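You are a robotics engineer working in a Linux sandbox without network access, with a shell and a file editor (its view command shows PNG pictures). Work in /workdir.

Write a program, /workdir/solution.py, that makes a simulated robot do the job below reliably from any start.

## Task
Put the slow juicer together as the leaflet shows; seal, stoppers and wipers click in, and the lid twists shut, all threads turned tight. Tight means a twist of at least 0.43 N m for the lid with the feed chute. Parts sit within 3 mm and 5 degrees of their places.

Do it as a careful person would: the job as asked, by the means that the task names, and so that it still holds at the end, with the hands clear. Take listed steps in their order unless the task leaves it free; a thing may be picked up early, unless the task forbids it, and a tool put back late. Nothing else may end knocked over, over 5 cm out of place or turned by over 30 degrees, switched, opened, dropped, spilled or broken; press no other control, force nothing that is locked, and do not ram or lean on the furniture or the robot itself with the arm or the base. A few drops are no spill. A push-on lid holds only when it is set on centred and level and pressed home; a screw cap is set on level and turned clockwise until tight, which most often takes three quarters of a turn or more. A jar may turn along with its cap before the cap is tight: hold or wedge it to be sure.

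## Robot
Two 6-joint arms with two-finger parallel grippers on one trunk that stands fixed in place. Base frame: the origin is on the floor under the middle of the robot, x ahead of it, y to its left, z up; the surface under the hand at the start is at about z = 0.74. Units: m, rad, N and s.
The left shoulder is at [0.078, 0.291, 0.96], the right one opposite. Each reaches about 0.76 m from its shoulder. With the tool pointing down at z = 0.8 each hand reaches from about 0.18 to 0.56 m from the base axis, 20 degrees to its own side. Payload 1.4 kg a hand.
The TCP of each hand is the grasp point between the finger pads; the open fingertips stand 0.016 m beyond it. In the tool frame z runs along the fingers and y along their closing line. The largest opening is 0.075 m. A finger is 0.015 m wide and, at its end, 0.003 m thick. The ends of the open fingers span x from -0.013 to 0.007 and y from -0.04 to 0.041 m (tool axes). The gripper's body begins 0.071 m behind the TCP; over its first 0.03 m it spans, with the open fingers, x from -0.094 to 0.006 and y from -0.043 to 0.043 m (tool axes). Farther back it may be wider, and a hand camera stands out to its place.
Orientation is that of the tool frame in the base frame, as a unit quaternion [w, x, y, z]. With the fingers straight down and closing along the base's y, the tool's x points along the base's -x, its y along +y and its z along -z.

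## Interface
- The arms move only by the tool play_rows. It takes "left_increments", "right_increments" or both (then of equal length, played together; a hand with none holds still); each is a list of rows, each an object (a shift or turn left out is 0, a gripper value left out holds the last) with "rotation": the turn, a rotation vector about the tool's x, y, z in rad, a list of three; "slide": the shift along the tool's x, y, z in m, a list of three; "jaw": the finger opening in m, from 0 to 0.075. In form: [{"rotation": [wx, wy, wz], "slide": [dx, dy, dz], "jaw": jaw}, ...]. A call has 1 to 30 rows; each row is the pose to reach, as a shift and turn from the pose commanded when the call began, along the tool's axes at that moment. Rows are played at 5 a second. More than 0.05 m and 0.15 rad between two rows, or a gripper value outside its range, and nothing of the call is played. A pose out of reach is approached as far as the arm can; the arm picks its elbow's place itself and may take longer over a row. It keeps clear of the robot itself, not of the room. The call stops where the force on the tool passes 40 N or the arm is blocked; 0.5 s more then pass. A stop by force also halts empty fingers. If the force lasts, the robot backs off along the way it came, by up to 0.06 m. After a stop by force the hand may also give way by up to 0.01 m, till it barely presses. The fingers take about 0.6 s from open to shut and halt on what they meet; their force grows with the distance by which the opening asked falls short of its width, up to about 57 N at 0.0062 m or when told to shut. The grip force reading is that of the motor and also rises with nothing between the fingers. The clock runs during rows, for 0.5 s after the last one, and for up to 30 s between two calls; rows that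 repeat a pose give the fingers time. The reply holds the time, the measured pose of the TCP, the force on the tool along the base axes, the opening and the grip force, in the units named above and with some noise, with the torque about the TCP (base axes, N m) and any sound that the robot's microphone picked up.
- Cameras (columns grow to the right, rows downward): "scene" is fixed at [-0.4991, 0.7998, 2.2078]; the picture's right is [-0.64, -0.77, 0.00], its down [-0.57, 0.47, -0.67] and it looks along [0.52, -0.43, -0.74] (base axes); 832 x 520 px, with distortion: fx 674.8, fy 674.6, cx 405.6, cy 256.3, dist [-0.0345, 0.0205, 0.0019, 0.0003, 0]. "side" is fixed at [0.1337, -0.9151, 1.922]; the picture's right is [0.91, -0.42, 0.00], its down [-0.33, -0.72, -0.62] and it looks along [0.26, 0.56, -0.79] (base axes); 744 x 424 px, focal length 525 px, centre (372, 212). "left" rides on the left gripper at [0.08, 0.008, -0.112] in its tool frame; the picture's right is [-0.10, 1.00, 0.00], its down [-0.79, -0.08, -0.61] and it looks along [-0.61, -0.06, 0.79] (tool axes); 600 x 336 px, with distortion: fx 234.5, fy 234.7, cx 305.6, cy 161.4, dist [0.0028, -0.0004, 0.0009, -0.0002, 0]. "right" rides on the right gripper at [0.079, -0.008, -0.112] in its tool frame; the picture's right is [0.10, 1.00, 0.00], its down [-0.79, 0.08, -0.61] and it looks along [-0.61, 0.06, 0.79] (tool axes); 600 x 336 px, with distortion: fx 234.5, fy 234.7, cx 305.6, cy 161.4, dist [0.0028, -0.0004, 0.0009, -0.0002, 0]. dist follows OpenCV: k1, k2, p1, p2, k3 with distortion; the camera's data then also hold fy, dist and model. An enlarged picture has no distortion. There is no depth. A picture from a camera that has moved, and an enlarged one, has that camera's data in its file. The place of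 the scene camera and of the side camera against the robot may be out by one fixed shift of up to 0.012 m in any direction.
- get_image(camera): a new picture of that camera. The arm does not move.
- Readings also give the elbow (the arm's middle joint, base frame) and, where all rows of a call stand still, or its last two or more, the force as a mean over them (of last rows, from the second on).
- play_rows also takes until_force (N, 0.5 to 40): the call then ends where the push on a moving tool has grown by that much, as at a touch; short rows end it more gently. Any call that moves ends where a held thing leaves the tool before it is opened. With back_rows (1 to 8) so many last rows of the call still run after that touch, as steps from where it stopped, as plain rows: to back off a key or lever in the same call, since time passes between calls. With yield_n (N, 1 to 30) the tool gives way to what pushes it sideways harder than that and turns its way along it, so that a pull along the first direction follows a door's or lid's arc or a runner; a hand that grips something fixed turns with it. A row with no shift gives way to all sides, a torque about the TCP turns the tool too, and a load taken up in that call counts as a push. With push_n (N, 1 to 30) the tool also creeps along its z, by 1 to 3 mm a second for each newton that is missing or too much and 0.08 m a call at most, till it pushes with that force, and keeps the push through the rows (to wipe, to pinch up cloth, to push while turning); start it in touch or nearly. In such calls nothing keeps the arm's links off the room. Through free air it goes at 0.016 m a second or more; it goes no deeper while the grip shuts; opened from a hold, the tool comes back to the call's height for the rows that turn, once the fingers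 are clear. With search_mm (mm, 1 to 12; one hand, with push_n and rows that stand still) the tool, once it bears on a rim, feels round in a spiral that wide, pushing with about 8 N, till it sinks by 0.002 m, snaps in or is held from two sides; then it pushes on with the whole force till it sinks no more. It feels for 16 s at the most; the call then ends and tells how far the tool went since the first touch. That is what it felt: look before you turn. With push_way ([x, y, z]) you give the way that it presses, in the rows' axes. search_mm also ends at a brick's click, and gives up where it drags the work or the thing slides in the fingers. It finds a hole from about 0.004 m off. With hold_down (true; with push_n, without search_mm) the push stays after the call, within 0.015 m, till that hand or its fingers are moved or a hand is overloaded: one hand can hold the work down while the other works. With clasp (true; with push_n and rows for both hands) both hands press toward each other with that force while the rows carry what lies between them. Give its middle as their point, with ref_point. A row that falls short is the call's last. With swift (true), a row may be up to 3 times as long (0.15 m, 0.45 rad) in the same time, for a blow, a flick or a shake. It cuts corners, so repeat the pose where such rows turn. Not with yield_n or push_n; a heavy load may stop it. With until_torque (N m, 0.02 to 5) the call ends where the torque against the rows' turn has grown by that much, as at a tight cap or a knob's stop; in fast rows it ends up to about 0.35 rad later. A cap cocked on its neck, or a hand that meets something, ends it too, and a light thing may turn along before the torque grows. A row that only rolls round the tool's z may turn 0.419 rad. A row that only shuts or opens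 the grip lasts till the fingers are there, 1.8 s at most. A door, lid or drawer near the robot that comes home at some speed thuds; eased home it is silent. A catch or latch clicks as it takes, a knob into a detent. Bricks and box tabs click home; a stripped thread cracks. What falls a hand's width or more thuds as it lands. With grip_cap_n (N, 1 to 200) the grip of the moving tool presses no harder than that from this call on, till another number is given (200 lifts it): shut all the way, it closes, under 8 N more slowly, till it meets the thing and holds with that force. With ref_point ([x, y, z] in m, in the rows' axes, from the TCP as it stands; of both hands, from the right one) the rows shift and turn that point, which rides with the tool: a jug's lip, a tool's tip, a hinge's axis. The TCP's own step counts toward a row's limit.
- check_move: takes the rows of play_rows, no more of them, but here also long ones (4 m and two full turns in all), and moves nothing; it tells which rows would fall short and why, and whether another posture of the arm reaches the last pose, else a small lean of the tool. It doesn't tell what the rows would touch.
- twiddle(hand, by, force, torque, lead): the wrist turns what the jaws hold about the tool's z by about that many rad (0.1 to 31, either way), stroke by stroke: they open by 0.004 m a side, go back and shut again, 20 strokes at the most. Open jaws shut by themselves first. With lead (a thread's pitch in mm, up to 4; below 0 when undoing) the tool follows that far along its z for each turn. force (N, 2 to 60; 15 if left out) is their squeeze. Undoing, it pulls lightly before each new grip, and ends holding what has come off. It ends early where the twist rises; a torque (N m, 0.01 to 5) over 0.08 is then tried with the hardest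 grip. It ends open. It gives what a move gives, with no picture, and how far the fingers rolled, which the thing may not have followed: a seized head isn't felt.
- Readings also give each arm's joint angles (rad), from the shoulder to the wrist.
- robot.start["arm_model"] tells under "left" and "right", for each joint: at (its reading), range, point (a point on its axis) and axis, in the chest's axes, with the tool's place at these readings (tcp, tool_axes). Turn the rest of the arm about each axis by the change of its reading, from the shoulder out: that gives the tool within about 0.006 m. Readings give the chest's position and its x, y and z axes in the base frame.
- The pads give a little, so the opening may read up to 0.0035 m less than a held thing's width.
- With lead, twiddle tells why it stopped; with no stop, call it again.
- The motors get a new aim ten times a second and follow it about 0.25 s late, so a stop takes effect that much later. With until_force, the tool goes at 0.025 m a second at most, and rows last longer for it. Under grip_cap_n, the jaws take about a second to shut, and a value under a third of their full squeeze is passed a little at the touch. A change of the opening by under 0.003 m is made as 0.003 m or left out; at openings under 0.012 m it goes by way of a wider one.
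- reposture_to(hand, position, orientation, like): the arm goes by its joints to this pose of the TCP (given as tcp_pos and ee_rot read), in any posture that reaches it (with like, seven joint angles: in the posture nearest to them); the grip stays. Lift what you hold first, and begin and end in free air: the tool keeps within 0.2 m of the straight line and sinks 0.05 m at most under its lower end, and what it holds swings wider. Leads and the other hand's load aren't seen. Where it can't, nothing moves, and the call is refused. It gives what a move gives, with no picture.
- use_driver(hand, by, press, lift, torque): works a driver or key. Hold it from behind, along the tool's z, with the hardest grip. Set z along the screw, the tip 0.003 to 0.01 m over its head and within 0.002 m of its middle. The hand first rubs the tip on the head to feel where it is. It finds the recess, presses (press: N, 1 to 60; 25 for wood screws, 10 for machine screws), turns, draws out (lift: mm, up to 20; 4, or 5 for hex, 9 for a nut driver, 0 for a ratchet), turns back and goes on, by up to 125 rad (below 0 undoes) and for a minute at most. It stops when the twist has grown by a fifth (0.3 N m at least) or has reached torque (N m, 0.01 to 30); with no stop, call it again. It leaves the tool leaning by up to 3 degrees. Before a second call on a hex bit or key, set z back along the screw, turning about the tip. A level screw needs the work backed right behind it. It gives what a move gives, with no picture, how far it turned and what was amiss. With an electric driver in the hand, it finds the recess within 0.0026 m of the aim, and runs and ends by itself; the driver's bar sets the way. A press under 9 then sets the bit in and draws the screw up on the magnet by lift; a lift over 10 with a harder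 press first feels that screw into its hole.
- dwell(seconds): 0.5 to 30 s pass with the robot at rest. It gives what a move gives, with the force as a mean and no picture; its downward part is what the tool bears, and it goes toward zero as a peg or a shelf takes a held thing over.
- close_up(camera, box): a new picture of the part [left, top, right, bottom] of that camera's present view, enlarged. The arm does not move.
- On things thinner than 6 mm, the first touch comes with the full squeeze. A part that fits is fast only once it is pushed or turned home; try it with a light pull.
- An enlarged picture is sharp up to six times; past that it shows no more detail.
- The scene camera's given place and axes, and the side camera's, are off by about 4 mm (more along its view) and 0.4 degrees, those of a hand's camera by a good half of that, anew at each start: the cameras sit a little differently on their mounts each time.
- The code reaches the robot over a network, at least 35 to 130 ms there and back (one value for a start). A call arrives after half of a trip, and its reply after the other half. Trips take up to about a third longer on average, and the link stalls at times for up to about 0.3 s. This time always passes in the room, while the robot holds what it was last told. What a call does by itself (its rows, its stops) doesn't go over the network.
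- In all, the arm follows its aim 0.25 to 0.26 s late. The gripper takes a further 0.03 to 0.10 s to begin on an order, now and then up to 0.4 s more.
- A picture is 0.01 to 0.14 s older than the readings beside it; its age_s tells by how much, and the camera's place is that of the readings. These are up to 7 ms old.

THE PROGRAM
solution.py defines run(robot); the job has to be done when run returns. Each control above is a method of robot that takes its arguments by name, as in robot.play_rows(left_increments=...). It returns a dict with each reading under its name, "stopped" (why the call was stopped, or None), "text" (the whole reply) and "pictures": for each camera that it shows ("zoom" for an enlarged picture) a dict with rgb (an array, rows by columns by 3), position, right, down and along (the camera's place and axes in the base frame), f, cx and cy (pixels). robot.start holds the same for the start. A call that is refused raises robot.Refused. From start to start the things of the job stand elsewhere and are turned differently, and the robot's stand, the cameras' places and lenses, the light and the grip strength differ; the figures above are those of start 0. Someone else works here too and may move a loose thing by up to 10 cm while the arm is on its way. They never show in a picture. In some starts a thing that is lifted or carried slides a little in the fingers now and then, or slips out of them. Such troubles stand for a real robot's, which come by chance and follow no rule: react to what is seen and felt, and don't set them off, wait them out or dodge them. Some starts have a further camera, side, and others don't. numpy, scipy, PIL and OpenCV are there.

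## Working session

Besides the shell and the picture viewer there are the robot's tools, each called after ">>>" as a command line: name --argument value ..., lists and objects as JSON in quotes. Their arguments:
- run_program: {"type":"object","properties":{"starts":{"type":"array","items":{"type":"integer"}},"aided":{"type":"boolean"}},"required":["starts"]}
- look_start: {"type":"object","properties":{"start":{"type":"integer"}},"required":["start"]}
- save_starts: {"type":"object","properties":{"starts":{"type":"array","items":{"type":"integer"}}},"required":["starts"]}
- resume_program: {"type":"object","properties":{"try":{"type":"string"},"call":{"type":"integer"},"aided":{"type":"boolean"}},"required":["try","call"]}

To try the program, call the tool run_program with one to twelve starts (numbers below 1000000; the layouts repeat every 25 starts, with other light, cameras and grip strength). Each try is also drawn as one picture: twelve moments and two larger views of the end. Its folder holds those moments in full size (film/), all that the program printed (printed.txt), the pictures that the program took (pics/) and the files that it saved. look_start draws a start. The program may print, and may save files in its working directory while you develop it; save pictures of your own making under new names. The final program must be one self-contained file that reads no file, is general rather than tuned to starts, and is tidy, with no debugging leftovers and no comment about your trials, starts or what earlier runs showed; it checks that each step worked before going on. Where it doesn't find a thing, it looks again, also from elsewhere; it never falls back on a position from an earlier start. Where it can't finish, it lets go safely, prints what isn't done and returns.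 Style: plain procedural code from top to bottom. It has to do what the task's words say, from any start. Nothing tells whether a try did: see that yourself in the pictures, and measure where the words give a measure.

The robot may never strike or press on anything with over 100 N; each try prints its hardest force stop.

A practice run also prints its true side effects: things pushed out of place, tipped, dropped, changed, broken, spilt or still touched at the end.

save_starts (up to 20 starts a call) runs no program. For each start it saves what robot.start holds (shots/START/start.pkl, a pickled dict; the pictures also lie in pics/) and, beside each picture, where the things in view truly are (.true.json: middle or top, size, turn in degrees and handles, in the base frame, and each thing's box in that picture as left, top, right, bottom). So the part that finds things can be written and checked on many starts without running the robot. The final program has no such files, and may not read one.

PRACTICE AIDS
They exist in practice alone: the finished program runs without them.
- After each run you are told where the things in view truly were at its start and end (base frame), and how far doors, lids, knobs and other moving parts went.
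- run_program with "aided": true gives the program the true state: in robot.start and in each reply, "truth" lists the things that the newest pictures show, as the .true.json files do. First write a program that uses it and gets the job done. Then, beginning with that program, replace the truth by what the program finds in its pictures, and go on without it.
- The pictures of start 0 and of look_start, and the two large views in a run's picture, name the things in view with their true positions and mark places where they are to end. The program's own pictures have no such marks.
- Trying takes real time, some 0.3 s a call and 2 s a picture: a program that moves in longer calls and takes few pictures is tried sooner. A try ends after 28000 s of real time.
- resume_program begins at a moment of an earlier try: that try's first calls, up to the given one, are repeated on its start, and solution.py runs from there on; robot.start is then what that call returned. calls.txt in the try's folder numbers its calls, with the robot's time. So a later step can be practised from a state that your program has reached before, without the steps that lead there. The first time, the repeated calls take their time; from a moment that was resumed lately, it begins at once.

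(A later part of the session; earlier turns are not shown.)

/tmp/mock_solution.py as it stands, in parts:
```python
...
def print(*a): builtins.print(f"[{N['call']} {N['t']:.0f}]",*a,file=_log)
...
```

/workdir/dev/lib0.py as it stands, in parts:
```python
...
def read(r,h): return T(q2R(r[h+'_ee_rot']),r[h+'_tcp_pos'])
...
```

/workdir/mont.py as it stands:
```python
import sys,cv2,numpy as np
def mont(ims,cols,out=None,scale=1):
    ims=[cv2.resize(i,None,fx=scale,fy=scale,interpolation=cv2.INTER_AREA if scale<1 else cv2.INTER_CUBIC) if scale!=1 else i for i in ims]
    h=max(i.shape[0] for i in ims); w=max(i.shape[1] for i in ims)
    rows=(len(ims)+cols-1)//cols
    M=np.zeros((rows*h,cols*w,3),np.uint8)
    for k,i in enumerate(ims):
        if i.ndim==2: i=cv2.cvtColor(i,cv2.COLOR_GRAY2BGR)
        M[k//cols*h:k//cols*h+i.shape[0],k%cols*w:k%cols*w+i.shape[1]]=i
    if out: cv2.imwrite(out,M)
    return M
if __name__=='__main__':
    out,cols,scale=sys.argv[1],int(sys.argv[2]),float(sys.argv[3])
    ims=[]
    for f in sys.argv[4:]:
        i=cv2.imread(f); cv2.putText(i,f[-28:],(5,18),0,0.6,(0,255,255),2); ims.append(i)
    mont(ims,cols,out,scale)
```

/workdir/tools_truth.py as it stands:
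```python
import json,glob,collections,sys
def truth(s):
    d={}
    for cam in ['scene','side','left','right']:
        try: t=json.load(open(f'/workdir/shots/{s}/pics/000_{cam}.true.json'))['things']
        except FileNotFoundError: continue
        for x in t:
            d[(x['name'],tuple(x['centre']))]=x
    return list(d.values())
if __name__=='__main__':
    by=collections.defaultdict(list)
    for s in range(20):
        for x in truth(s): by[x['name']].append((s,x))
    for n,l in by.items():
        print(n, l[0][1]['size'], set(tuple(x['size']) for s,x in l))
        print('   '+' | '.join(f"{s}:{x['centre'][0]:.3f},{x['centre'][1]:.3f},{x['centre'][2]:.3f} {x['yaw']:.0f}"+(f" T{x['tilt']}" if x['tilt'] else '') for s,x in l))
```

>>> run_program --starts '[20,21,22,23,24]'

```text
start 20: the program ran to its end; ended at 1786 s after 1875 calls; force stops 0; side effects: juicer wiper b on the floor; picture: runs/048_start20/film.png
truly, at the start (base frame, m): juicer motor base middle [0.506, 0.065, 0.827], turned -155.0 degrees; juice beaker middle [0.486, -0.136, 0.795], turned -82.0 degrees; foam sieve middle [0.431, -0.28, 0.762], turned -92.0 degrees; pulp cup middle [0.536, -0.268, 0.8], turned -92.0 degrees; cleaning brush middle [0.367, -0.191, 0.765], turned -2.0 degrees; juicing drum middle [0.641, 0.419, 0.786], turned -90.0 degrees; wiper frame middle [0.463, 0.554, 0.77], turned 113.0 degrees; steel strainer middle [0.48, 0.345, 0.777], turned -90.0 degrees; auger middle [0.36, -0.383, 0.773], turned 117.0 degrees; feed funnel middle [0.669, -0.352, 0.766], turned -92.0 degrees; food pusher middle [0.528, -0.411, 0.797], turned 159.0 degrees; shaft seal middle [0.334, 0.523, 0.76], turned 89.0 degrees; juice stopper middle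 [0.431, 0.244, 0.753], turned 145.0 degrees; pulp stopper middle [0.378, 0.243, 0.753], turned -117.0 degrees; silicone wiper middle [0.357, 0.36, 0.775], turned -90.0 degrees; silicone wiper middle [0.357, 0.305, 0.775], turned -90.0 degrees
truly, at the end (base frame, m): juicer motor base middle [0.354, 0.02, 0.831], turned -118.0 degrees; juice beaker middle [0.413, 0.134, 0.801], turned -85.0 degrees; foam sieve middle [0.41, 0.135, 0.843], turned -33.0 degrees; pulp cup middle [0.291, -0.091, 0.805], turned -19.0 degrees; cleaning brush middle [0.267, -0.024, 0.811], turned 69.0 degrees; juicing drum middle [0.351, 0.022, 0.921], turned -119.0 degrees; wiper frame middle [0.346, 0.026, 0.92], turned 59.0 degrees; steel strainer middle [0.48, 0.345, 0.777], turned -90.0 degrees; auger middle [0.361, -0.382, 0.773], turned 117.0 degrees; feed funnel middle [0.67, -0.352, 0.766], turned -92.0 degrees; food pusher middle [0.529, -0.41, 0.797], turned 159.0 degrees; shaft seal middle [0.348, 0.025, 0.896], turned 0.0 degrees; juice stopper middle [0.393, 0.11, 0.931], turned 92.0 degrees; pulp stopper middle [0.299, -0.058, 0.929], turned -74.0 degrees; silicone wiper middle [0.318, -0.019, 0.929], turned -122.0 degrees; silicone wiper middle [1.086, -1.805, 0.002], turned -91.0 degrees
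Setback: the cup is not where it was.
Setback: the wiper 2 did not stay as it was put down.
Setback: the hands cannot get at the wiper 2.
Setback: the hands cannot get at the wiper 2.
Setback: the hands cannot get at the wiper 2.
Setback: the wiper 2 is not to be seen.
Setback: the wiper 2 is not to be seen.
Setback: the wiper 2 does not go in.
Not done: wiper 2, strainer, auger, lid, funnel, pusher

start 21: the program ran to its end; ended at 1513 s after 1661 calls; force stops 0; side effects: none; picture: runs/048_start21/film.png
truly, at the start (base frame, m): juicer motor base middle [0.472, -0.011, 0.827], turned 13.0 degrees; juice beaker middle [0.454, -0.251, 0.795], turned -103.0 degrees; foam sieve middle [0.376, -0.387, 0.762], turned -97.0 degrees; pulp cup middle [0.482, -0.385, 0.8], turned -97.0 degrees; cleaning brush middle [0.32, -0.293, 0.765], turned -7.0 degrees; juicing drum middle [0.63, 0.299, 0.786], turned -97.0 degrees; wiper frame middle [0.444, 0.475, 0.77], turned -9.0 degrees; steel strainer middle [0.435, 0.265, 0.777], turned 120.0 degrees; auger middle [0.48, -0.52, 0.773], turned 21.0 degrees; feed funnel middle [0.68, -0.486, 0.764], turned -169.0 degrees; food pusher middle [0.301, -0.504, 0.797], turned 1.0 degrees; shaft seal middle [0.319, 0.498, 0.758], turned -144.0 degrees; juice stopper middle [0.309, 0.381, 0.761], turned 107.0 degrees; pulp stopper middle [0.334, 0.15, 0.753], turned 76.0 degrees; silicone wiper middle [0.321, 0.263, 0.775], turned -90.0 degrees; silicone wiper middle [0.321, 0.208, 0.775], turned -90.0 degrees
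truly, at the end (base frame, m): juicer motor base middle [0.459, -0.008, 0.83], turned -93.0 degrees; juice beaker middle [0.461, 0.12, 0.803], turned -71.0 degrees; foam sieve middle [0.461, 0.12, 0.845], turned -1.0 degrees; pulp cup middle [0.448, -0.135, 0.803], turned -60.0 degrees; cleaning brush middle [0.398, -0.087, 0.814], turned 81.0 degrees; juicing drum middle [0.461, -0.009, 0.921], turned -94.0 degrees; wiper frame middle [0.454, -0.009, 0.92], turned -94.0 degrees; steel strainer middle [0.454, -0.01, 0.927], turned 70.0 degrees; auger middle [0.456, -0.009, 0.933], turned 80.0 degrees; feed funnel middle [0.454, -0.01, 1.03], turned -97.0 degrees; food pusher middle [0.454, -0.01, 1.014], turned 26.0 degrees; shaft seal middle [0.455, -0.008, 0.895], turned 141.0 degrees; juice stopper middle [0.462, 0.087, 0.932], turned -16.0 degrees; pulp stopper middle [0.448, -0.104, 0.928], turned 6.0 degrees; silicone wiper middle [0.451, -0.062, 0.929], turned -94.0 degrees; silicone wiper middle [0.458, 0.044, 0.931], turned -95.0 degrees
Setback: the beaker has slipped in the fingers.
The juicer is put together.

start 22: the program ran to its end; ended at 1462 s after 1485 calls; force stops 0; side effects: none; picture: runs/048_start22/film.png
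truly, at the start (base frame, m): juicer motor base middle [0.51, 0.064, 0.827], turned 14.0 degrees; juice beaker middle [0.421, -0.186, 0.795], turned 112.0 degrees; foam sieve middle [0.326, -0.369, 0.762], turned 91.0 degrees; pulp cup middle [0.472, -0.314, 0.8], turned -89.0 degrees; cleaning brush middle [0.299, -0.245, 0.765], turned 1.0 degrees; juicing drum middle [0.593, 0.421, 0.786], turned -92.0 degrees; wiper frame middle [0.435, 0.512, 0.77], turned -92.0 degrees; steel strainer middle [0.38, 0.314, 0.777], turned 9.0 degrees; auger middle [0.471, -0.412, 0.773], turned 93.0 degrees; feed funnel middle [0.608, -0.391, 0.766], turned -89.0 degrees; food pusher middle [0.34, -0.462, 0.797], turned -79.0 degrees; shaft seal middle [0.273, 0.585, 0.757], turned 104.0 degrees; juice stopper middle [0.338, 0.467, 0.761], turned -94.0 degrees; pulp stopper middle [0.43, 0.408, 0.761], turned -45.0 degrees; silicone wiper middle [0.307, 0.371, 0.775], turned -92.0 degrees; silicone wiper middle [0.305, 0.316, 0.775], turned -92.0 degrees
truly, at the end (base frame, m): juicer motor base middle [0.32, 0.069, 0.827], turned -90.0 degrees; juice beaker middle [0.315, 0.196, 0.797], turned 158.0 degrees; foam sieve middle [0.316, 0.195, 0.839], turned -114.0 degrees; pulp cup middle [0.317, -0.06, 0.802], turned -32.0 degrees; cleaning brush middle [0.266, -0.011, 0.813], turned 92.0 degrees; juicing drum middle [0.323, 0.069, 0.918], turned -91.0 degrees; wiper frame middle [0.316, 0.07, 0.917], turned -91.0 degrees; steel strainer middle [0.316, 0.071, 0.924], turned -33.0 degrees; auger middle [0.317, 0.069, 0.93], turned 167.0 degrees; feed funnel middle [0.317, 0.069, 1.027], turned -22.0 degrees; food pusher middle [0.316, 0.069, 1.011], turned -38.0 degrees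; shaft seal middle [0.317, 0.07, 0.893], turned -70.0 degrees; juice stopper middle [0.318, 0.166, 0.927], turned -156.0 degrees; pulp stopper middle [0.315, -0.026, 0.927], turned -129.0 degrees; silicone wiper middle [0.315, 0.017, 0.927], turned 89.0 degrees; silicone wiper middle [0.317, 0.123, 0.927], turned -91.0 degrees
The juicer is put together.

start 23: the program ran to its end; ended at 1570 s after 1643 calls; force stops 0; side effects: none; picture: runs/048_start23/film.png
truly, at the start (base frame, m): juicer motor base middle [0.496, 0.064, 0.827], turned -98.0 degrees; juice beaker middle [0.511, -0.178, 0.795], turned 0.0 degrees; foam sieve middle [0.299, -0.357, 0.762], turned -83.0 degrees; pulp cup middle [0.464, -0.298, 0.8], turned -150.0 degrees; cleaning brush middle [0.304, -0.232, 0.765], turned 0.0 degrees; juicing drum middle [0.591, 0.419, 0.786], turned -90.0 degrees; wiper frame middle [0.43, 0.505, 0.77], turned -90.0 degrees; steel strainer middle [0.43, 0.345, 0.777], turned -90.0 degrees; auger middle [0.498, -0.439, 0.773], turned -130.0 degrees; feed funnel middle [0.625, -0.357, 0.766], turned -27.0 degrees; food pusher middle [0.402, -0.427, 0.797], turned -41.0 degrees; shaft seal middle [0.264, 0.56, 0.757], turned 160.0 degrees; juice stopper middle [0.344, 0.245, 0.753], turned 8.0 degrees; pulp stopper middle [0.285, 0.249, 0.754], turned 176.0 degrees; silicone wiper middle [0.307, 0.36, 0.775], turned -90.0 degrees; silicone wiper middle [0.307, 0.305, 0.775], turned -90.0 degrees
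truly, at the end (base frame, m): juicer motor base middle [0.33, 0.041, 0.827], turned -90.0 degrees; juice beaker middle [0.326, 0.169, 0.797], turned 30.0 degrees; foam sieve middle [0.327, 0.169, 0.839], turned 78.0 degrees; pulp cup middle [0.325, -0.088, 0.802], turned -109.0 degrees; cleaning brush middle [0.274, -0.038, 0.813], turned 90.0 degrees; juicing drum middle [0.332, 0.041, 0.918], turned -92.0 degrees; wiper frame middle [0.325, 0.043, 0.917], turned -91.0 degrees; steel strainer middle [0.325, 0.043, 0.924], turned -145.0 degrees; auger middle [0.326, 0.042, 0.93], turned -55.0 degrees; feed funnel middle [0.325, 0.042, 1.027], turned 28.0 degrees; food pusher middle [0.325, 0.042, 1.011], turned 36.0 degrees; shaft seal middle [0.326, 0.042, 0.893], turned -21.0 degrees; juice stopper middle [0.328, 0.138, 0.927], turned -55.0 degrees; pulp stopper middle [0.323, -0.054, 0.927], turned -99.0 degrees; silicone wiper middle [0.323, -0.011, 0.927], turned 89.0 degrees; silicone wiper middle [0.326, 0.096, 0.927], turned -91.0 degrees
Setback: the cup is not where it was.
The juicer is put together.

start 24: the program ran to its end; ended at 1481 s after 1648 calls; force stops 0; side effects: none; picture: runs/048_start24/film.png
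truly, at the start (base frame, m): juicer motor base middle [0.461, -0.111, 0.827], turned -10.0 degrees; juice beaker middle [0.43, -0.3, 0.795], turned -10.0 degrees; foam sieve middle [0.304, -0.485, 0.762], turned -93.0 degrees; pulp cup middle [0.417, -0.481, 0.8], turned 82.0 degrees; cleaning brush middle [0.315, -0.341, 0.765], turned -3.0 degrees; juicing drum middle [0.592, 0.277, 0.786], turned -86.0 degrees; wiper frame middle [0.425, 0.352, 0.77], turned -86.0 degrees; steel strainer middle [0.449, 0.214, 0.777], turned -16.0 degrees; auger middle [0.521, -0.547, 0.773], turned 50.0 degrees; feed funnel middle [0.7, -0.518, 0.762], turned -104.0 degrees; food pusher middle [0.397, -0.633, 0.762], turned 180.0 degrees; shaft seal middle [0.277, 0.396, 0.76], turned 48.0 degrees; juice stopper middle [0.296, 0.298, 0.761], turned -43.0 degrees; pulp stopper middle [0.289, 0.242, 0.761], turned -81.0 degrees; silicone wiper middle [0.313, 0.198, 0.775], turned -86.0 degrees; silicone wiper middle [0.317, 0.144, 0.775], turned -86.0 degrees
truly, at the end (base frame, m): juicer motor base middle [0.334, -0.066, 0.83], turned -92.0 degrees; juice beaker middle [0.334, 0.062, 0.803], turned 56.0 degrees; foam sieve middle [0.334, 0.062, 0.845], turned 39.0 degrees; pulp cup middle [0.326, -0.194, 0.803], turned 174.0 degrees; cleaning brush middle [0.277, -0.146, 0.814], turned 90.0 degrees; juicing drum middle [0.337, -0.068, 0.921], turned -93.0 degrees; wiper frame middle [0.331, -0.066, 0.92], turned -93.0 degrees; steel strainer middle [0.331, -0.067, 0.927], turned -71.0 degrees; auger middle [0.331, -0.068, 0.933], turned 106.0 degrees; feed funnel middle [0.33, -0.069, 1.03], turned -31.0 degrees; food pusher middle [0.331, -0.068, 1.014], turned -28.0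 degrees; shaft seal middle [0.331, -0.066, 0.895], turned 53.0 degrees; juice stopper middle [0.336, 0.029, 0.932], turned -170.0 degrees; pulp stopper middle [0.326, -0.163, 0.928], turned -75.0 degrees; silicone wiper middle [0.328, -0.12, 0.929], turned -94.0 degrees; silicone wiper middle [0.334, -0.014, 0.931], turned -92.0 degrees
Setback: a hand was stopped.
The juicer is put together.
```

```bash
cd /workdir; ls runs/048_start20 runs/048_start20/film; wc -l runs/048_start20/calls.txt; ls ck | head -0; cat dev/harness.py dev/m7.py
```

```text
runs/048_start20:
calls.txt
film
film.png
pics
printed.txt
solution.py

runs/048_start20/film:
00_0s.png
01_53s.png
02_120s.png
03_195s.png
04_279s.png
05_428s.png
06_592s.png
07_856s.png
08_1005s.png
09_1236s.png
10_1461s.png
11_1786s.png
1875 runs/048_start20/calls.txt

# ================= dev harness
import os,sys,time,json,pickle,re,glob,traceback,builtins
np.set_printoptions(precision=2, suppress=True, linewidth=220)
cv2.setNumThreads(1)
sys.path.insert(0,'/workdir')
_s=open('/workdir/dev/env.py').read(); exec(_s[_s.index('NAMES='):])
from tools_truth import truth as _truth
_m=re.search(r'start(\d+)',os.getcwd()); START=int(_m.group(1)) if _m else 0
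_log=open('log.txt','a',buffering=1); N={'call':0,'ov':0,'t':0}; _T0=time.time()
def print(*a): builtins.print(f"[{N['call']} {N['t']:.0f}]",*a,file=_log)
class Spy:
    def __init__(s,r): s.r=r; s.start=r.start; s.Refused=r.Refused
    def __getattr__(s,n):
        def f(**k):
            r=getattr(s.r,n)(**k); N['call']+=1; N['t']=r.get('t',N['t'])
            x=[(a,b) for a,b in r.items() if not a.startswith(('left_','right_','chest')) and a not in('t','text','truth','pictures','stopped') and 'joints allow' not in a]
            if n not in('close_up','check_move') and (r.get('stopped') or x): print('  !!',n,r.get('stopped'),str(x)[:300])
            if n=='check_move' and 'would' in r['text']: print('  check:',r['text'][:130])
            if 'truth' in r: N['truth']=r['truth']
            return r
        return f
_measure=measure
def measure(views,*a,**k):
    b={n:where(n) for _,n in views}; r=_measure(views,*a,**k); names=list(dict.fromkeys(n for _,n in views))
    shots=list({id(s):s for s,_ in views if s}.values())
    if DRAW and shots:
        os.makedirs('views',exist_ok=True)
        pickle.dump(dict(where={n:where(n) for n in PLACE},support=r,shots=[dict(camera=s['camera'],f=s['f'],centre=s['centre'],size=s['size'],jpg=cv2.imencode('.jpg',s['rgb'][...,::-1],[1,97,cv2.IMWRITE_JPEG_SAMPLING_FACTOR,cv2.IMWRITE_JPEG_SAMPLING_FACTOR_444])[1],names=[n for x,n in views if x is s]) for s in shots],
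            state={k:dict(globals()[k]) for k in('PLACE','PARENT','ANGLES','OPENING','OFFSETS')}),open(f"views/{N['ov']+1:03d}.pkl",'wb'))
        N['ov']+=1; os.makedirs('ov',exist_ok=True)
        ims=[draw(s,[n for x,n in views if x is s],size=400,label=f"{N['ov']} {s['camera']}") for s in shots[:4]]
        cv2.imwrite(f"ov/{N['ov']:03d}.jpg",np.hstack(ims))
    print(f"  ov{N['ov']}",','.join(s['camera'][:2] for s in shots),' '.join(f"{n}:{r[n]:.2f}"+(f"{((middle(n)-apply(b[n],pivot(n)))/MM).round(1)}" if len(names)<4 else '') for n in names if r[n] is not None))
    return r
DRAW=True
STATE=['PLACE','PARENT','OFFSETS','ANGLES','OPENING','AIM','WANT','TRIM','LOAD','ADRIFT','PLAIN','MOUNT']
def checkpoint(tag):
    call('dwell',seconds=0.5); os.makedirs('/workdir/ck',exist_ok=True); dump(tag,f"/workdir/ck/{START}_{N['t']:.1f}_{os.path.basename(os.getcwd())[:3]}.pkl"); print('CHECKPOINT',tag,'call',N['call'])
def dump(tag,f):
    d={k:globals()[k] for k in STATE if k!='PLAIN'}; d['PLAIN']={c:{a:b for a,b in p.items() if a!='robot'} for c,p in PLAIN.items()}
    d['DOUBT']={(a,b):DOUBT[np.ix_(SLOT[a],SLOT[b])] for a in SLOT for b in SLOT}; d['N']={k:v for k,v in N.items() if k!='truth'}; d['tag']=tag; d['reply']={k:v for k,v in LINE['reply'].items() if k not in('pictures','truth')}
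    pickle.dump(d,open(f,'wb'))
def restore(robot):
    r=robot.start; fs=glob.glob(f'/workdir/ck/{START}_*.pkl'); fs=sorted(fs,key=lambda f:abs(float(f.split('_')[-2])-r['t']))[:8]; ds=[pickle.load(open(f,'rb')) for f in fs]
    d=min(ds,key=lambda d:sum(norm(np.subtract(d['reply'][h+'_tcp_pos'],r[h+'_tcp_pos'])) for h in HANDS)+0.002*abs(d['reply']['t']-r['t']))
    for k in STATE:
        if k in d: globals()[k].clear(); globals()[k].update(d[k])
    for (a,b),v in d['DOUBT'].items():
        if a in SLOT and b in SLOT: DOUBT[np.ix_(SLOT[a],SLOT[b])]=v
    for h in HANDS: LOAD.setdefault(h,0.0)
    if 'left mat' not in PLACE: dev_mats()
    N.update(d['N']); LINE.update(robot=robot,reply=r); print('RESTORED',d['tag'],d['reply']['t'],r['t'],[np.subtract(d['reply'][h+'_tcp_pos'],r[h+'_tcp_pos'])/MM for h in HANDS]); return d['tag']
def dev_mats():
    tr=_truth(START%25); w=min([t for t in tr if t['name']=='silicone wiper'],key=lambda t:t['centre'][1]); b=[t for t in tr if 'brush' in t['name']][0]
    for n,t,a,o in(('left mat',w,90,(167,116)),('right mat',b,0,(171,-68))): assume(n,standing([*t['centre'][:2],TABLE],(t['yaw']+a)*DEG)@pose(None,[o[0]*MM,o[1]*MM,0]),(3,3,0.3),(0.1,0.1,1))
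def truth_init():
    tr=_truth(START%25); T=truth_poses(tr); tilt={NAMES.get(t['name']):t['tilt'] for t in tr}
    f=f'/workdir/dev/al{START%25}.pkl'
    for t in tr:
        n=NAMES.get(t['name'])
        if n in LIE_DOWN and t['tilt']>50 and globals().get('MOCK'): T[n]=(n,t)
    if os.path.exists(f) and not globals().get('MOCK'):
        for n,m in pickle.load(open(f,'rb'))['place'].items():
            if n in PARTS and (n=='lid' or tilt.get(n)): T[n]=m
    dev_mats()
    if 'lid' not in T: T['lid']=resting('lid',np.eye(3),apply(where('right mat'),[0.2,0.11,0]))
    for n,m in T.items():
        if type(m) is tuple: T[n]=resting(n,turn(np.random.default_rng(globals().get('SEED',START)).uniform(0,6.28)*Z)@turn(m[1]['tilt']*DEG*Y),np.array(m[1]['centre']))
    for n,m in T.items(): assume(n,m,(4,4,3 if tilt.get(n) else 1),(6,6,3) if tilt.get(n) or n=='lid' else (0.7,0.7,3))
def tool_pose(hand,x,y,z,az,tilt): return pose(turn(SIDE[hand]*az*DEG*Z)@turn(-tilt*DEG*Y)@np.diag([-1.,1,-1]),[x,SIDE[hand]*y,z])
def dev_survey():
    for h in HANDS: see_fingers(h)
    names=[n for n in PARTS if n in PLACE]
    look(['base'],fixed_cameras())
    for k,p in enumerate([(0.27,0.36,0.98,0,-8),(0.47,0.40,0.97,10,14),(0.30,0.17,1.02,-35,10),(0.27,0.45,1.04,5,25)]):
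        follow({h:in_steps(h,[WANT[h],joints(h,tool_pose(h,*p))]) for h in HANDS})
        for h in HANDS:
            shots=[enlarge(h+' camera',b) for b in([10,0,310,168],[290,0,590,168])]
            measure([(s,n) for n in names for s in shots])
    print('offsets',[OFFSETS[h]/np.r_[[DEG]*6,[MM]*3,DEG,DEG] for h in HANDS])
def guard(f):
    def run(robot):
        try: f(Spy(robot))
        except Exception: traceback.print_exc(file=_log); dump('fail','fail.pkl'); builtins.print('FAILED',traceback.format_exc().strip().split(chr(10))[-1][:150])
        print('END real',round(time.time()-_T0),'cpu',round(time.process_time()))
    return run
def calib_views(names,count,dist=(0.2,0.26,0.32)):
    rng=np.random.default_rng(1)
    for h in HANDS:
        travel(other(h),tool_pose(other(h),0.3,0.45,1.0,20,10)); seen=[]
        for k in range(count):
            n=names[k%len(names)]; tools,ways=view_poses(h,middle(n)+0.02*Z*(n=='base'),dist); q=angles_for(h,tools)
            c=np.minimum(effort(h,tools[:,None]),np.inf)*0.1+0.03*norm(q-ANGLES[h])+rng.random(len(q))*0.1+((tools@PLACE[h+' camera'])[:,0,3]<0.13)*9
            if seen: c-=np.min([norm(ways-w) for w in seen],0)
            for i in np.argsort(c)[:200]:
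                if clearance([tools[i]],WIDEST,obstacles()).min()>0.019 and travel(h,tools[i],False): break
            seen.append(ways[i]); call('dwell',seconds=0.5); loosen(h,0.5,0.15)
            look(names,eyes(h))
        go_home(h)
def dev_lying(name,hand):
    p=middle(name); p[2]=0.755; aim_camera(hand,p[None]+np.zeros((2,1)),distances=(0.2,),skip=[name]); shots=[shoot(c,p[None],0.03) for c in eyes(hand)+fixed_cameras()]
    t=rest_tilts(name)[1]; s=best_guess(name,[(resting(name,turn(a*DEG*Z)@turn(t*Y),p),4,12) for a in range(0,360,30)],shots[:1])
    print('lying',s,where(name)[:3,2]); measure([(x,name) for x in shots])
def dev_reseat():
    if not N.get('v2') and 'drum' in PARENT:
        N['v2']=1; PLACE['base']=shifted(PLACE['base'],0.0015*Z); loosen('base',1,0.2)
        for n in SEATS:
            if n in PARENT: m=on_seat(n); assume(n,seat_of(n)@standing(0.0015*Z*('stopper' in n),heading(m[:3,0])),0.5,0.4)

def save_shots(shots,f):
    def solid(p): return [k for k,v in dict(TRUNK=TRUNK,PALM=PALM,LENS=LENS,LINK=LINK,KNUCKLE=KNUCKLE,F1=FINGERS[1],F2=FINGERS[-1]).items() if v is p][0]
    pickle.dump([dict(camera=s['camera'],f=s['f'],centre=s['centre'],tag=None if 'view' in s['camera'] else 'parked',robot=[(solid(p),m,g) for p,m,g in s['robot']],jpg=cv2.imencode('.jpg',s['rgb'][...,::-1],[1,98,cv2.IMWRITE_JPEG_SAMPLING_FACTOR,cv2.IMWRITE_JPEG_SAMPLING_FACTOR_444])[1]) for s in shots if s],open(f,'wb'))
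_find_base=find_base
def find_base(shots):
    if not MERIT and not globals().get('MOCK'): save_shots(shots,f'/workdir/tours/{START}_shots.pkl'); dump('tour',f'/workdir/tours/{START}_state.pkl')
    _find_base(shots)
STATE+=['MERIT']
_survey=survey
def survey():
    _survey()
    if not N.get('surveyed'): N['surveyed']=1; checkpoint('survey')
_Setback_init=Setback.__init__
def _init(s,*a): _Setback_init(s,*a); N['sb']=N.get('sb',0)+1; dump('fail',f"fail{N['sb']}.pkl"); builtins.print(f"[{N['call']}] setback:",*a)
Setback.__init__=_init
@guard
def run(robot):
    tag='survey'
    if robot.start['t']>0: tag=restore(robot)
    else:
        begin(robot)
        for h in HANDS: see_fingers(h)
    for names in STEPS[[s[0] for s in STEPS].index(tag)+1 if tag!='survey' else 0:]:
        if not carry_out(names): give_up([names]); builtins.print('GAVE UP',names); return
        checkpoint(names[0])
        if names[0]==UNTIL: break
    builtins.print('DONE',N['t'])
UNTIL='pusher'
```

View /workdir/runs/048_start20/film.png

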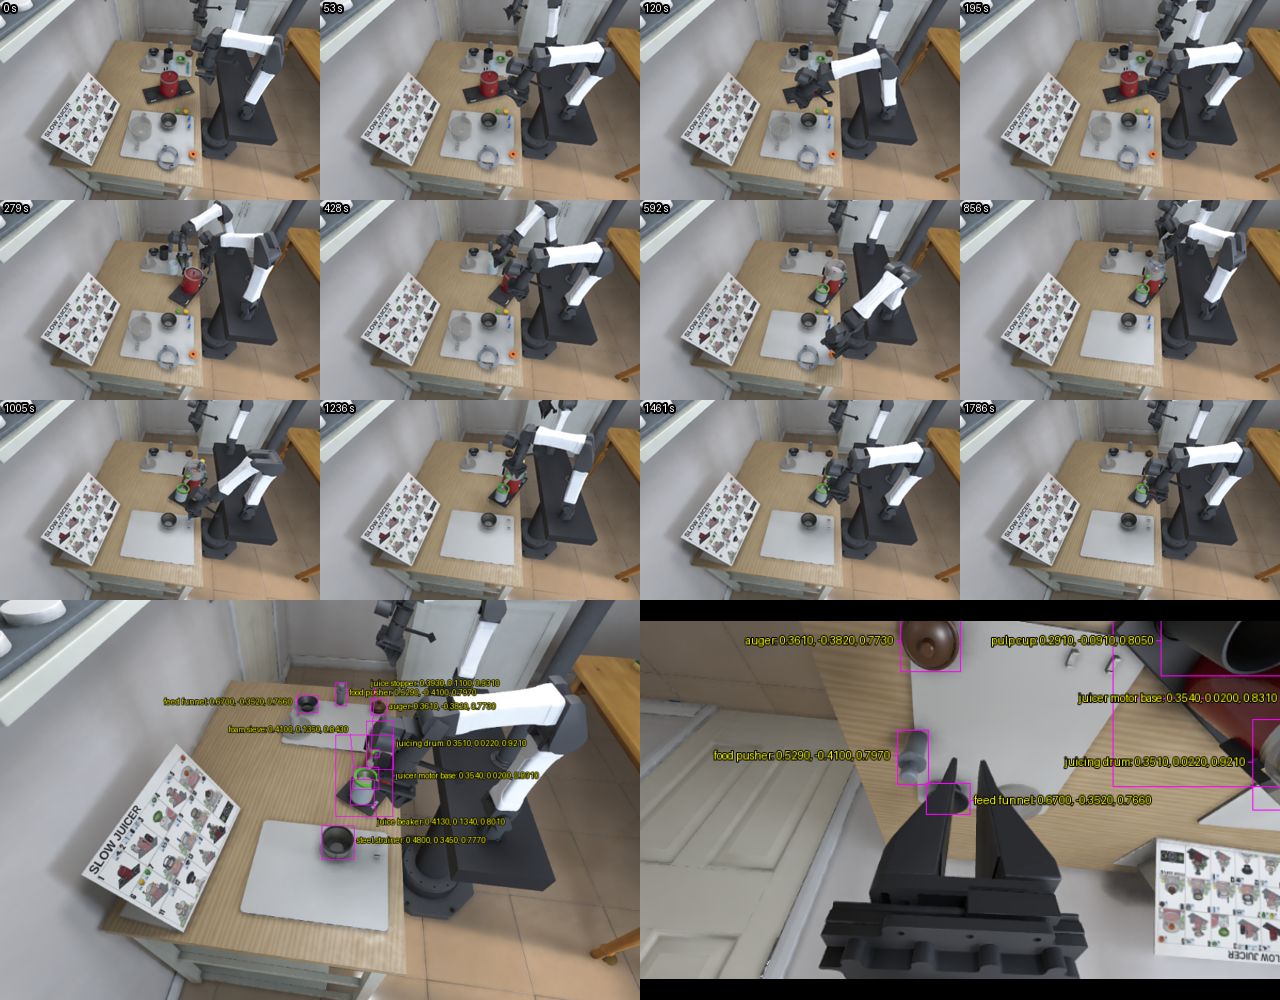

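```bash
cd /workdir && awk '{print $1,$2,$3}' runs/048_start20/calls.txt | awk '$3=="dwell"||$3=="reposture_to"{printf "%s@%s ",$1,$2}' | fold -w 200; echo; ls runs/048_start20/pics | wc -l; ls runs/048_start20/pics | sort -n | tail -2; cat mk.sh; cat dev/env.py | head -40; cat tools_truth.py
```

```text
1990
1933_zoom.json
1933_zoom.png
#!/bin/sh
# mk.sh seeds... : mock in two processes (layout = seed%25; seed>=25: random offsets and jitter)
cd /workdir; cat src/*.py dev/harness.py dev/m8.py > /tmp/mock_solution.py; echo "$@" | tr ' ' '\n' | xargs -P2 -n4 python3 dev/mock.py > /tmp/m1.txt 2>&1
grep -v "sim.*limit 0" /tmp/m1.txt | cut -c1-150 | uniq -c | head -${LINES_:-40}; echo "runs $(grep -c ' sim ' /tmp/m1.txt), mean sim $(awk '/ sim /{s+=$3;n++}END{print s/n}' /tmp/m1.txt), cpu $(awk '/ sim /{s+=$7;n++}END{print s/n}' /tmp/m1.txt)"
import pickle,sys,time,json,os
sys.path.insert(0,'/workdir')
from mont import mont
for f in('00_head','10_solids','25_robot','30_fit'): exec(open(f'/workdir/src/{f}.py').read())
np.set_printoptions(precision=3, suppress=True, linewidth=200)
exec(open('/workdir/dev/params.py').read())
if os.path.exists('/workdir/dev/P.json'): P.update(json.load(open('/workdir/dev/P.json')))
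PARTS=build(P); PIXEL_ORIGIN=0.0
NAMES={'juicer motor base':'base','juice beaker':'beaker','foam sieve':'sieve','pulp cup':'cup','cleaning brush':'brush','juicing drum':'drum','wiper frame':'frame','steel strainer':'strainer','auger':'auger','feed funnel':'funnel','food pusher':'pusher','shaft seal':'seal','juice stopper':'juice stopper','pulp stopper':'pulp stopper','lid':'lid'}
def campose(p):
    R=np.array([p['right'],p['down'],p['along']]).T; u,s,v=np.linalg.svd(R); return pose(u@v,p['position'])
def truth_poses(tr):
    out={}; w=0
    for t in tr:
        n=NAMES.get(t['name'])
        if n is None: w+=1; n=f'wiper {w}'
        c=np.array(t['centre']); R=turn(Z*t['yaw']*DEG); mid=np.array([0,0,t['size'][2]/2])
        if n=='brush': R=R@np.array([[0,-1,0],[0,0,-1],[1,0,0.]]); mid=np.array([0.004,0,0.0625])
        if n=='base': mid[1]=0.003
        if n=='drum': mid[1]=0.005
        if n=='lid': mid[2]=0.032
        out[n]=pose(R,c-R@mid)
    return out
def draw(shot,names,crop=True,size=450,label='',raw=False):
    im=shot['rgb'][...,::-1].copy(); pts=[]
    for n in names:
        s=scan(shot,n,0.002)
        if s: pts.append((s['pixels'],match(s,0)[3]))
    if not pts: return np.zeros((size,size,3),np.uint8)
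    a=np.vstack([p for p,w in pts]); c=(a.min(0)+a.max(0))/2; r=(a.max(0)-a.min(0)).max()/2*1.12+6
    if not crop: c=shot['size']/2; r=c.max()
    k=size/(2*r); A=np.array([[k,0,size/2-k*c[0]],[0,k,size/2-k*c[1]]]); im=cv2.warpAffine(im,A,(size,size),flags=cv2.INTER_CUBIC)
    for p,w in [] if raw else pts:
        for q,x in zip(p@A[:,:2].T+A[:,2],w): cv2.circle(im,(int(q[0]*16),int(q[1]*16)),17,(255,255,0) if x>0.3 else (0,0,255),-1,cv2.LINE_AA,4)
    if sh_flip(shot): im=im[::-1,::-1].copy()
    cv2.putText(im,label,(4,14),0,0.5,(255,0,255),2); return im
def rd(r,h): q=r[h+'_ee_rot']; return pose(Rotation.from_quat([*q[1:],q[0]]).as_matrix(),r[h+'_tcp_pos'])
def saveP(): json.dump(P,open('/workdir/dev/P.json','w'))
def add_robot(sh,r,campose_,own=None):
    for h in HANDS:
import json,glob,collections,sys
def truth(s):
    d={}
    for cam in ['scene','side','left','right']:
        try: t=json.load(open(f'/workdir/shots/{s}/pics/000_{cam}.true.json'))['things']
        except FileNotFoundError: continue
        for x in t:
            d[(x['name'],tuple(x['centre']))]=x
    return list(d.values())
if __name__=='__main__':
    by=collections.defaultdict(list)
    for s in range(20):
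        for x in truth(s): by[x['name']].append((s,x))
    for n,l in by.items():
        print(n, l[0][1]['size'], set(tuple(x['size']) for s,x in l))
        print('   '+' | '.join(f"{s}:{x['centre'][0]:.3f},{x['centre'][1]:.3f},{x['centre'][2]:.3f} {x['yaw']:.0f}"+(f" T{x['tilt']}" if x['tilt'] else '') for s,x in l))
```

>>> save_starts --starts '[20,21,22,23,24]'

```text
shots/20: start.pkl, pics/000_scene.true.json, pics/000_right.true.json, pics/000_left.true.json, pics/000_side.true.json
shots/21: start.pkl, pics/000_scene.true.json, pics/000_right.true.json, pics/000_left.true.json, pics/000_side.true.json
shots/22: start.pkl, pics/000_scene.true.json, pics/000_right.true.json, pics/000_left.true.json, pics/000_side.true.json
shots/23: start.pkl, pics/000_scene.true.json, pics/000_right.true.json, pics/000_left.true.json, pics/000_side.true.json
shots/24: start.pkl, pics/000_scene.true.json, pics/000_right.true.json, pics/000_left.true.json, pics/000_side.true.json
```

```bash
cd /workdir && awk '{print $1,$2,$4}' runs/048_start20/calls.txt | awk '$3=="dwell"||$3=="reposture_to"{printf "%s@%s ",$1,$2}' | fold -w 200; echo; cat dev/mock.py dev/m8.py dev/off.py; python3 - <<'E'
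import glob,json
for f in sorted(glob.glob('/workdir/runs/048_start20/pics/*.json'),key=lambda f:int(f.split('/')[-1].split('_')[0]))[-3:]: print(f,open(f).read()[:400])
E
```

```text
1@0.8 2@1.5 23@16.2 29@20.3 35@24.4 41@28.3 47@31.8 53@34.7 61@42.1 67@46.2 73@50.2 79@54.0 85@57.5 91@60.4 99@95.5 103@99.4 109@109.1 113@114.2 119@121.3 123@125.4 173@171.7 179@175.9 185@180.2 191@1
84.3 197@188.0 205@195.8 211@199.5 217@203.8 223@207.1 229@210.8 235@214.1 1148@1050.6 1154@1053.7 1160@1057.8 1166@1062.7 1172@1067.2 1180@1075.1 1186@1079.4 1192@1083.5 1198@1086.6 1204@1090.0 1210@
1093.5 1218@1110.9 1222@1115.8 1246@1144.9 1252@1148.6 1258@1152.7 1264@1156.2 1270@1159.9 1276@1163.2 1284@1170.6 1290@1175.0 1296@1179.1 1302@1182.4 1308@1186.3 1314@1189.2 1340@1231.3 1346@1236.3 1
352@1241.2 1358@1244.6 1364@1248.9 1370@1252.4 1378@1260.7 1384@1265.6 1390@1269.5 1398@1289.0 1402@1294.1 1426@1325.7 1432@1328.8 1438@1333.1 1444@1337.0 1450@1340.7 1456@1344.0 1464@1351.1 1470@1354
.9 1476@1359.0 1482@1362.3 1488@1365.2 1494@1368.6 1502@1384.9 1506@1387.1 1530@1412.9 1536@1417.0 1542@1421.2 1548@1424.8 1554@1428.5 1560@1431.4 1568@1439.4 1574@1443.1 1580@1447.1 1586@1450.8 1594@
1466.8 1598@1469.5 1622@1495.2 1628@1499.9 1634@1503.6 1640@1507.3 1648@1515.0 1654@1519.5 1660@1523.6 1666@1527.6 1672@1530.9 1678@1533.8 1686@1545.1 1690@1551.2 
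"""python3 dev/mock.py starts...: runs solution.py (dev build) against a perfect kinematic robot, no pictures."""
import sys,os,pickle,time
os.environ['OMP_NUM_THREADS']=os.environ['OPENBLAS_NUM_THREADS']='1'
import numpy as np
for st in sys.argv[1:]:
    d=f'/tmp/mock/000_start{st}'; os.makedirs(d,exist_ok=True); os.chdir(d)
    if os.path.exists('log.txt'): os.remove('log.txt')
    G={'MOCK':True}; seed=int(st); st=str(seed%25); G['SEED']=seed; exec(compile(open(os.environ.get('SOL','/tmp/mock_solution.py')).read(),'solution.py','exec'),G)
    class Rob:
        class Refused(Exception): pass
        def __init__(s):
            s.start=pickle.load(open(f'/workdir/shots/{st}/start.pkl','rb')); s.m={h:G['read_pose'](s.start,h) for h in G['HANDS']}; s.jaw=dict.fromkeys(s.m,0.075); s.t=0; s.calls=0
        def reply(s):
            r={'stopped':None,'t':s.t,'text':''}; s.calls+=1
            for h,m in s.m.items():
                q=G['joints'](h,m)
                if h in G['LOAD']:
                    for _ in range(3): q=G['joints'](h,m)-(G['aim_for'](h,q)-q-G['TRIM'][h])
                m=G['links'](h,getattr(s,'true',{}).get(h,q))[-1]
                r.update({h+'_tcp_pos':m[:3,3].tolist(),h+'_ee_rot':np.roll(G['Rotation'].from_matrix(m[:3,:3]).as_quat(),1).tolist(),h+'_opening':max(s.jaw[h],G.get('WIDTH',{}).get(h,0)-0.001),h+'_joint angles':[0]*7,h+'_ft_force':[0,0,0],h+'_moment':[0,0,0],h+'_gripper_force':0})
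            return r
        def play_rows(s,**k):
            for h in s.m:
                rows=k.get(h+'_increments')
                if not rows: continue
                assert len(rows)<=30; prev=np.eye(4)
                for row in rows:
                    m=G['pose'](G['turn'](row['rotation']),row['slide']); dp=np.linalg.norm(m[:3,3]-prev[:3,3]); da=np.linalg.norm(G['turn_of'](G['inverse'](prev)@m)); prev=m
                    assert dp<=0.05 and da<=0.15,(dp,da)
                    if G['slack'](G['joints'](h,s.m[h]@m))<0: G['print']('  !! LIMIT',h,np.degrees(G['joints'](h,s.m[h]@m)))
                    s.jaw[h]=row.get('jaw',s.jaw[h])
                s.m[h]=s.m[h]@m; n=len(rows)
            if s.meets({h:G['joints'](h,s.m[h])[None] for h in s.m}): G['print']('  !! LIMIT meet',s.why)
            s.t+=0.2*n+0.6; return s.reply()
        def reposture_to(s,hand,position,orientation,like):
            s.m[hand]=G['pose'](G['Rotation'].from_quat(np.roll(orientation,-1)).as_matrix(),position); s.t+=1; return s.reply()
        def check_move(s,**k):
            s.calls+=1; q={h:np.array([G['joints'](h,s.m[h]@G['pose'](G['turn'](r['rotation']),r['slide'])) for r in k[h+'_increments']]) if h+'_increments' in k else G['joints'](h,s.m[h])[None] for h in s.m}
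            return {'text':'would meet'*s.meets(q)}
        def meets(s,q):
            P=dict(G['PARENT'])
            for h in s.m:
                n=G['held_by'](h)
                if n: G['PARENT'].pop(n)
            g=G['apart'](q['left'],q['right']).min(); t=min((G['distance'](G['TRUNK'],c.reshape(-1,3)).reshape(c.shape[:2])-r).min() for c,r in (G['balls'](h,q[h]) for h in q)); G['PARENT'].update(P)
            s.why=(g,t); return int(g<0.002 or t<0.005)
        def dwell(s,seconds): s.t+=seconds; return s.reply()
    def enlarge(camera,box):
        p=G['PLAIN'][camera]; k=p['size'][0]/(box[2]-box[0]); return dict(camera=camera,f=p['f']*k,centre=(p['centre']-box[:2])*k,size=p['size'],robot=G['robot_in_view'](camera))
    def measure(views,*a,**k):
        out=dict.fromkeys(n for _,n in views); txt=[]
        for sh,n in views:
            c=len(G['edge_points'](sh,n)[0]) if sh else 0
            if c>=12: out[n]=0.7
            txt.append(f"{sh['camera'][:2] if sh else '--'}:{n}:{c}")
        G['DOUBT'][:]*=0.2
        if len(txt)<14: G['print']('  look',' '.join(txt))
        return out
    G['WIDTH']={}; _pick=G['pick']; _lg=G['let_go']; _pk=G['lower']
    def pick(hand,name,grip,width): G['WIDTH'][hand]=width; return _pick(hand,name,grip,width)
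    def let_go(hand,*a):
        n=G['held_by'](hand); _lg(hand,*a); G['WIDTH'][hand]=0
        if np.linalg.norm(G['on_seat'](n)[:2,3])<0.015: m=G['on_seat'](n); G['put'](n,G['seat_of'](n)@G['standing'](None,G['heading'](m[:3,0])))
    def peck(hand,name,yaw,aside,hs,f): _pk(hand,name,yaw,aside,hs,f); G['follow']({hand:[G['WANT'][hand]]}); return hs[-1]-0.002
    _play=G['follow']
    def follow(ways,*a,**k):
        r=_play(ways,*a,**k)
        if 'down' in k: G['LINE']['robot'].true={h:w[-1] for h,w in ways.items()}; G['call']('dwell',seconds=0); G['LINE']['robot'].true={}
        return r
    G.update(follow=follow,pick=pick,let_go=let_go,lower=peck)
    G.update(enlarge=enlarge,measure=measure,checkpoint=lambda tag:G['print']('CHECKPOINT',tag))
    r=Rob(); t=time.time(); G['run'](r); print(seed,'sim',round(r.t),'calls',r.calls,'cpu',round(time.time()-t),'limit',open('log.txt').read().count('LIMIT'))
def survey():
    if not MERIT: truth_init(); scramble(); MERIT.update(dict.fromkeys(PARTS,0.7))
def scramble():
    rng=np.random.default_rng(SEED)
    if SEED>=25:
        for h in HANDS:
            OFFSETS[h][:]=rng.normal(size=11).clip(-2.1,2.1)*np.r_[[0.5*DEG]*3,[3*DEG]*3,[3.5*MM]*3,0.7*DEG,0.7*DEG]; track(h,ANGLES[h])
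        def free(n): p=apply(where(n),PARTS[n]['skin']); return all(gaps_to(a,m,p,0*p[:,0]).min()>0.008 for a,m in obstacles([n,*MATS]))
        for n in ['base']+list(rng.choice([x for x in SEATS if x!='brush'],2)):
            m=where(n)
            for _ in range(30):
                put(n,shifted(turned(m,rng.normal()*(0.2 if n=='base' else 0.3)*Z,middle(n)),rng.uniform(-1,1,3)*[1,1,0]*(0.02 if n=='base' else 0.06)))
                if free(n) and (middle(n)[0]<0.61 if n=='base' else middle(n)[0]>min(0.26,m[0,3])): break
                put(n,m)
            if n!='base': put(n,resting(n,where(n)[:3,:3],middle(n)))
    print('offsets',[OFFSETS[h][:6]/DEG for h in HANDS],where('base')[:2,3],heading(where('base')[:3,0])/DEG)
    for h in HANDS: travel(h,resting_pose(h,0.35),False)
    go_home(*HANDS)
def check_table(*a): pass
def allow_jolt(*a): pass
def snaps(): return 2
_place_base=place_base
def place_base():
    WIDTH.update(left=0.004,right=0.004); _place_base(); WIDTH.clear()
@guard
def run(robot):
    begin(robot)
    for names in STEPS:
        if not carry_out(names): give_up([names]); builtins.print('GAVE UP',names); return
        if names[0]==os.environ.get('UNTIL'): return
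def stroke(*a): return True
def review_grip(*a): pass
_si=Setback.__init__
def _init(s,*a): _si(s,*a); N['sb']=N.get('sb',0)+1; dump('fail',f"fail{N['sb']}.pkl"); builtins.print(SEED,*a)
Setback.__init__=_init
ATTEMPTS=3
_bg=base_grips
def base_grips(c):
    WIDTH.update(left=0.004,right=0.004); return _bg(c)
_mr=make_room
def make_room(*a):
    r=_mr(*a)
    if r: builtins.print(SEED,'made room')
    return r
"""exec this: loads src + a checkpoint offline. load(ckfile)"""
import glob,pickle,os,sys,time; sys.path.insert(0,"/workdir")
os.environ['OMP_NUM_THREADS']=os.environ['OPENBLAS_NUM_THREADS']='1'
for f in sorted(glob.glob('/workdir/src/*.py')): exec(open(f).read())
np.set_printoptions(precision=2, suppress=True, linewidth=200)
def load(f):
    d=pickle.load(open(f,'rb'))
    for k in ['PLACE','PARENT','OFFSETS','ANGLES','OPENING','AIM','WANT','TRIM','LOAD','ADRIFT','PLAIN','MOUNT']:
        if k in d: globals()[k].clear(); globals()[k].update(d[k])
    for h in HANDS: LOAD.setdefault(h,0.)
    for (a,b),v in d['DOUBT'].items():
        if a in SLOT and b in SLOT: DOUBT[np.ix_(SLOT[a],SLOT[b])]=v
    return d
from mont import mont
_s=open('/workdir/dev/env.py').read(); exec(_s[_s.index('NAMES='):])
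def view(f):
    """restore the state of a saved look; gives its shots"""
    d=pickle.load(open(f,'rb'))
    for k,v in d['state'].items(): globals()[k].clear(); globals()[k].update(v)
    out=[]
    for s in d['shots']:
        sh=make_shot(dict(rgb=cv2.imdecode(s['jpg'],1)[...,::-1].copy(),f=s['f'],cx=s['centre'][0],cy=s['centre'][1]),s['camera']); sh['names']=s['names']; out.append(sh)
    return out,d['support']
/workdir/runs/048_start20/pics/1921_zoom.json {"position": [0.5472, -0.6948, 1.65], "right": [0.9983, 0.0579, 0.0], "down": [0.0447, -0.7704, -0.636], "along": [-0.0368, 0.635, -0.7717], "f": 2542.8, "cx": 730.8, "cy": 707.0, "age_s": 0.043}
/workdir/runs/048_start20/pics/1928_zoom.json {"position": [0.3393, -0.5402, 0.8641], "right": [0.8402, 0.5396, -0.0543], "down": [0.0496, 0.0232, 0.9985], "along": [0.5402, -0.8416, -0.0073], "f": 623.7, "cx": 306.4, "cy": 325.4, "age_s": 0.031}
/workdir/runs/048_start20/pics/1933_zoom.json {"position": [0.3328, -0.5352, 0.8532], "right": [0.834, 0.5508, -0.0327], "down": [0.0333, 0.0089, 0.9995], "along": [0.5508, -0.8346, -0.011], "f": 544.9, "cx": 282.9, "cy": 374.7, "age_s": 0.021}
```

```bash
cd /workdir && ./mk.sh 20 45 70 95; for s in 20 45 70 95; do grep -h 'direct\|via\|offsets' /tmp/mock/000_start$s/log.txt | cut -c1-120 | tr '\n' ';' ; echo; done
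```

```text
      1 45 the hands cannot get at the seal
      1 FAILED KeyError: 'seal'
runs 4, mean sim 772.75, cpu 33.5
[2 2] offsets [array([0., 0., 0., 0., 0., 0.]), array([0., 0., 0., 0., 0., 0.])] [0.5  0.07] -155.0;[36 61] direct brush 6.404462774743865;[36 61] via brush 2.177555633279695 True;[73 116] direct cup 1.5741871086355044;[99 156] direct beaker 1.921587054381708;[129 205] direct sieve 3.205076692385381;[154 252] direct drum 1.7955205026902534;[184 298] direct seal 4.532613688093473;[184 298] via seal 4.532613688093473 True;[230 367] direct juice stopper 1.8089748588714363;[261 413] direct pulp stopper 2.367899708850107;[307 483] direct frame 2.4115853866087615;[343 534] direct wiper 1 5.673441218773654;[343 534] via wiper 1 5.673441218773654 True;[391 602] direct wiper 2 4.985359961357483;[391 602] via wiper 2 4.985359961357483 True;[443 682] direct strainer 1.9080612954940763;[470 723] direct auger 2.474322647246575;[501 770] direct lid 2.578370553503296;[544 834] direct funnel 1.8295671764136046;[575 882] direct pusher 2.906114435610326;
[2 2] offsets [array([-0.23, -0.31,  0.07,  2.53, -0.45,  0.79]), array([-0.3 , -0.34, -0.11, -2.98, -4.38,  0.19])] [0.;[36 62] direct brush inf;[36 62] via brush 2.1575924811946114 True;[72 117] direct cup 1.6764664649410264;[100 157] direct beaker 1.9238229981885877;[127 205] direct sieve 3.2821053918776504;[152 252] direct drum 1.8767104914235109;[183 298] direct seal inf;[183 298] via seal inf None;[183 298] direct seal inf;[183 298] via seal inf None;
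[2 2] offsets [array([-0.04, -0.51,  0.45, -1.34,  4.21, -4.39]), array([ 0.76, -0.56, -0.21,  3.12, -1.69,  4.57])] [0.;[36 61] direct brush 6.352435757152774;[36 61] via brush 2.165600435066965 True;[73 116] direct cup 1.5768735566379746;[99 156] direct beaker 1.9279809314393321;[129 206] direct sieve 3.186770121190051;[154 253] direct drum 1.7747863176643481;[184 296] direct seal 4.490667152091595;[184 296] via seal 4.490667152091595 True;[230 366] direct juice stopper 1.7839705617359862;[261 411] direct pulp stopper 2.3487315985934947;[307 483] direct frame 2.3794152772964137;[343 534] direct wiper 1 5.736179345905909;[343 534] via wiper 1 5.736179345905909 True;[391 602] direct wiper 2 5.051902067361514;[391 602] via wiper 2 5.051902067361514 True;[445 682] direct strainer 1.8984827452269908;[472 723] direct auger 2.4672687139441525;[502 769] direct lid 2.5988966937253;[545 833] direct funnel 1.9052960331375872;[576 881] direct pusher 2.897181915321431;
[2 2] offsets [array([-0.1 , -0.12,  1.05,  0.36, -1.55,  4.21]), array([-0.04, -1.05,  0.55,  1.65,  0.62,  2.86])] [0.;[36 60] direct brush 6.734581255651295;[36 60] via brush 2.1688658120573145 True;[73 116] direct cup 1.5951468723970814;[99 154] direct beaker 1.974830996829517;[127 203] direct sieve 3.2305721760097628;[152 249] direct drum 1.8261122857444452;[178 287] direct seal 5.004781969491961;[178 287] via seal 5.004781969491961 True;[224 356] direct juice stopper 1.842136562289252;[255 402] direct pulp stopper 2.488860932364762;[302 471] direct frame 2.485787283109852;[339 522] direct wiper 1 5.72330296081957;[339 522] via wiper 1 5.72330296081957 True;[387 592] direct wiper 2 6.266463004732884;[387 592] via wiper 2 6.266463004732884 True;[436 661] direct strainer 1.9525001211886992;[463 702] direct auger 2.529917062763393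;[493 749] direct lid 2.6788349985334037;[536 812] direct funnel 1.942790788977402;[567 860] direct pusher 2.951687720291299;
```

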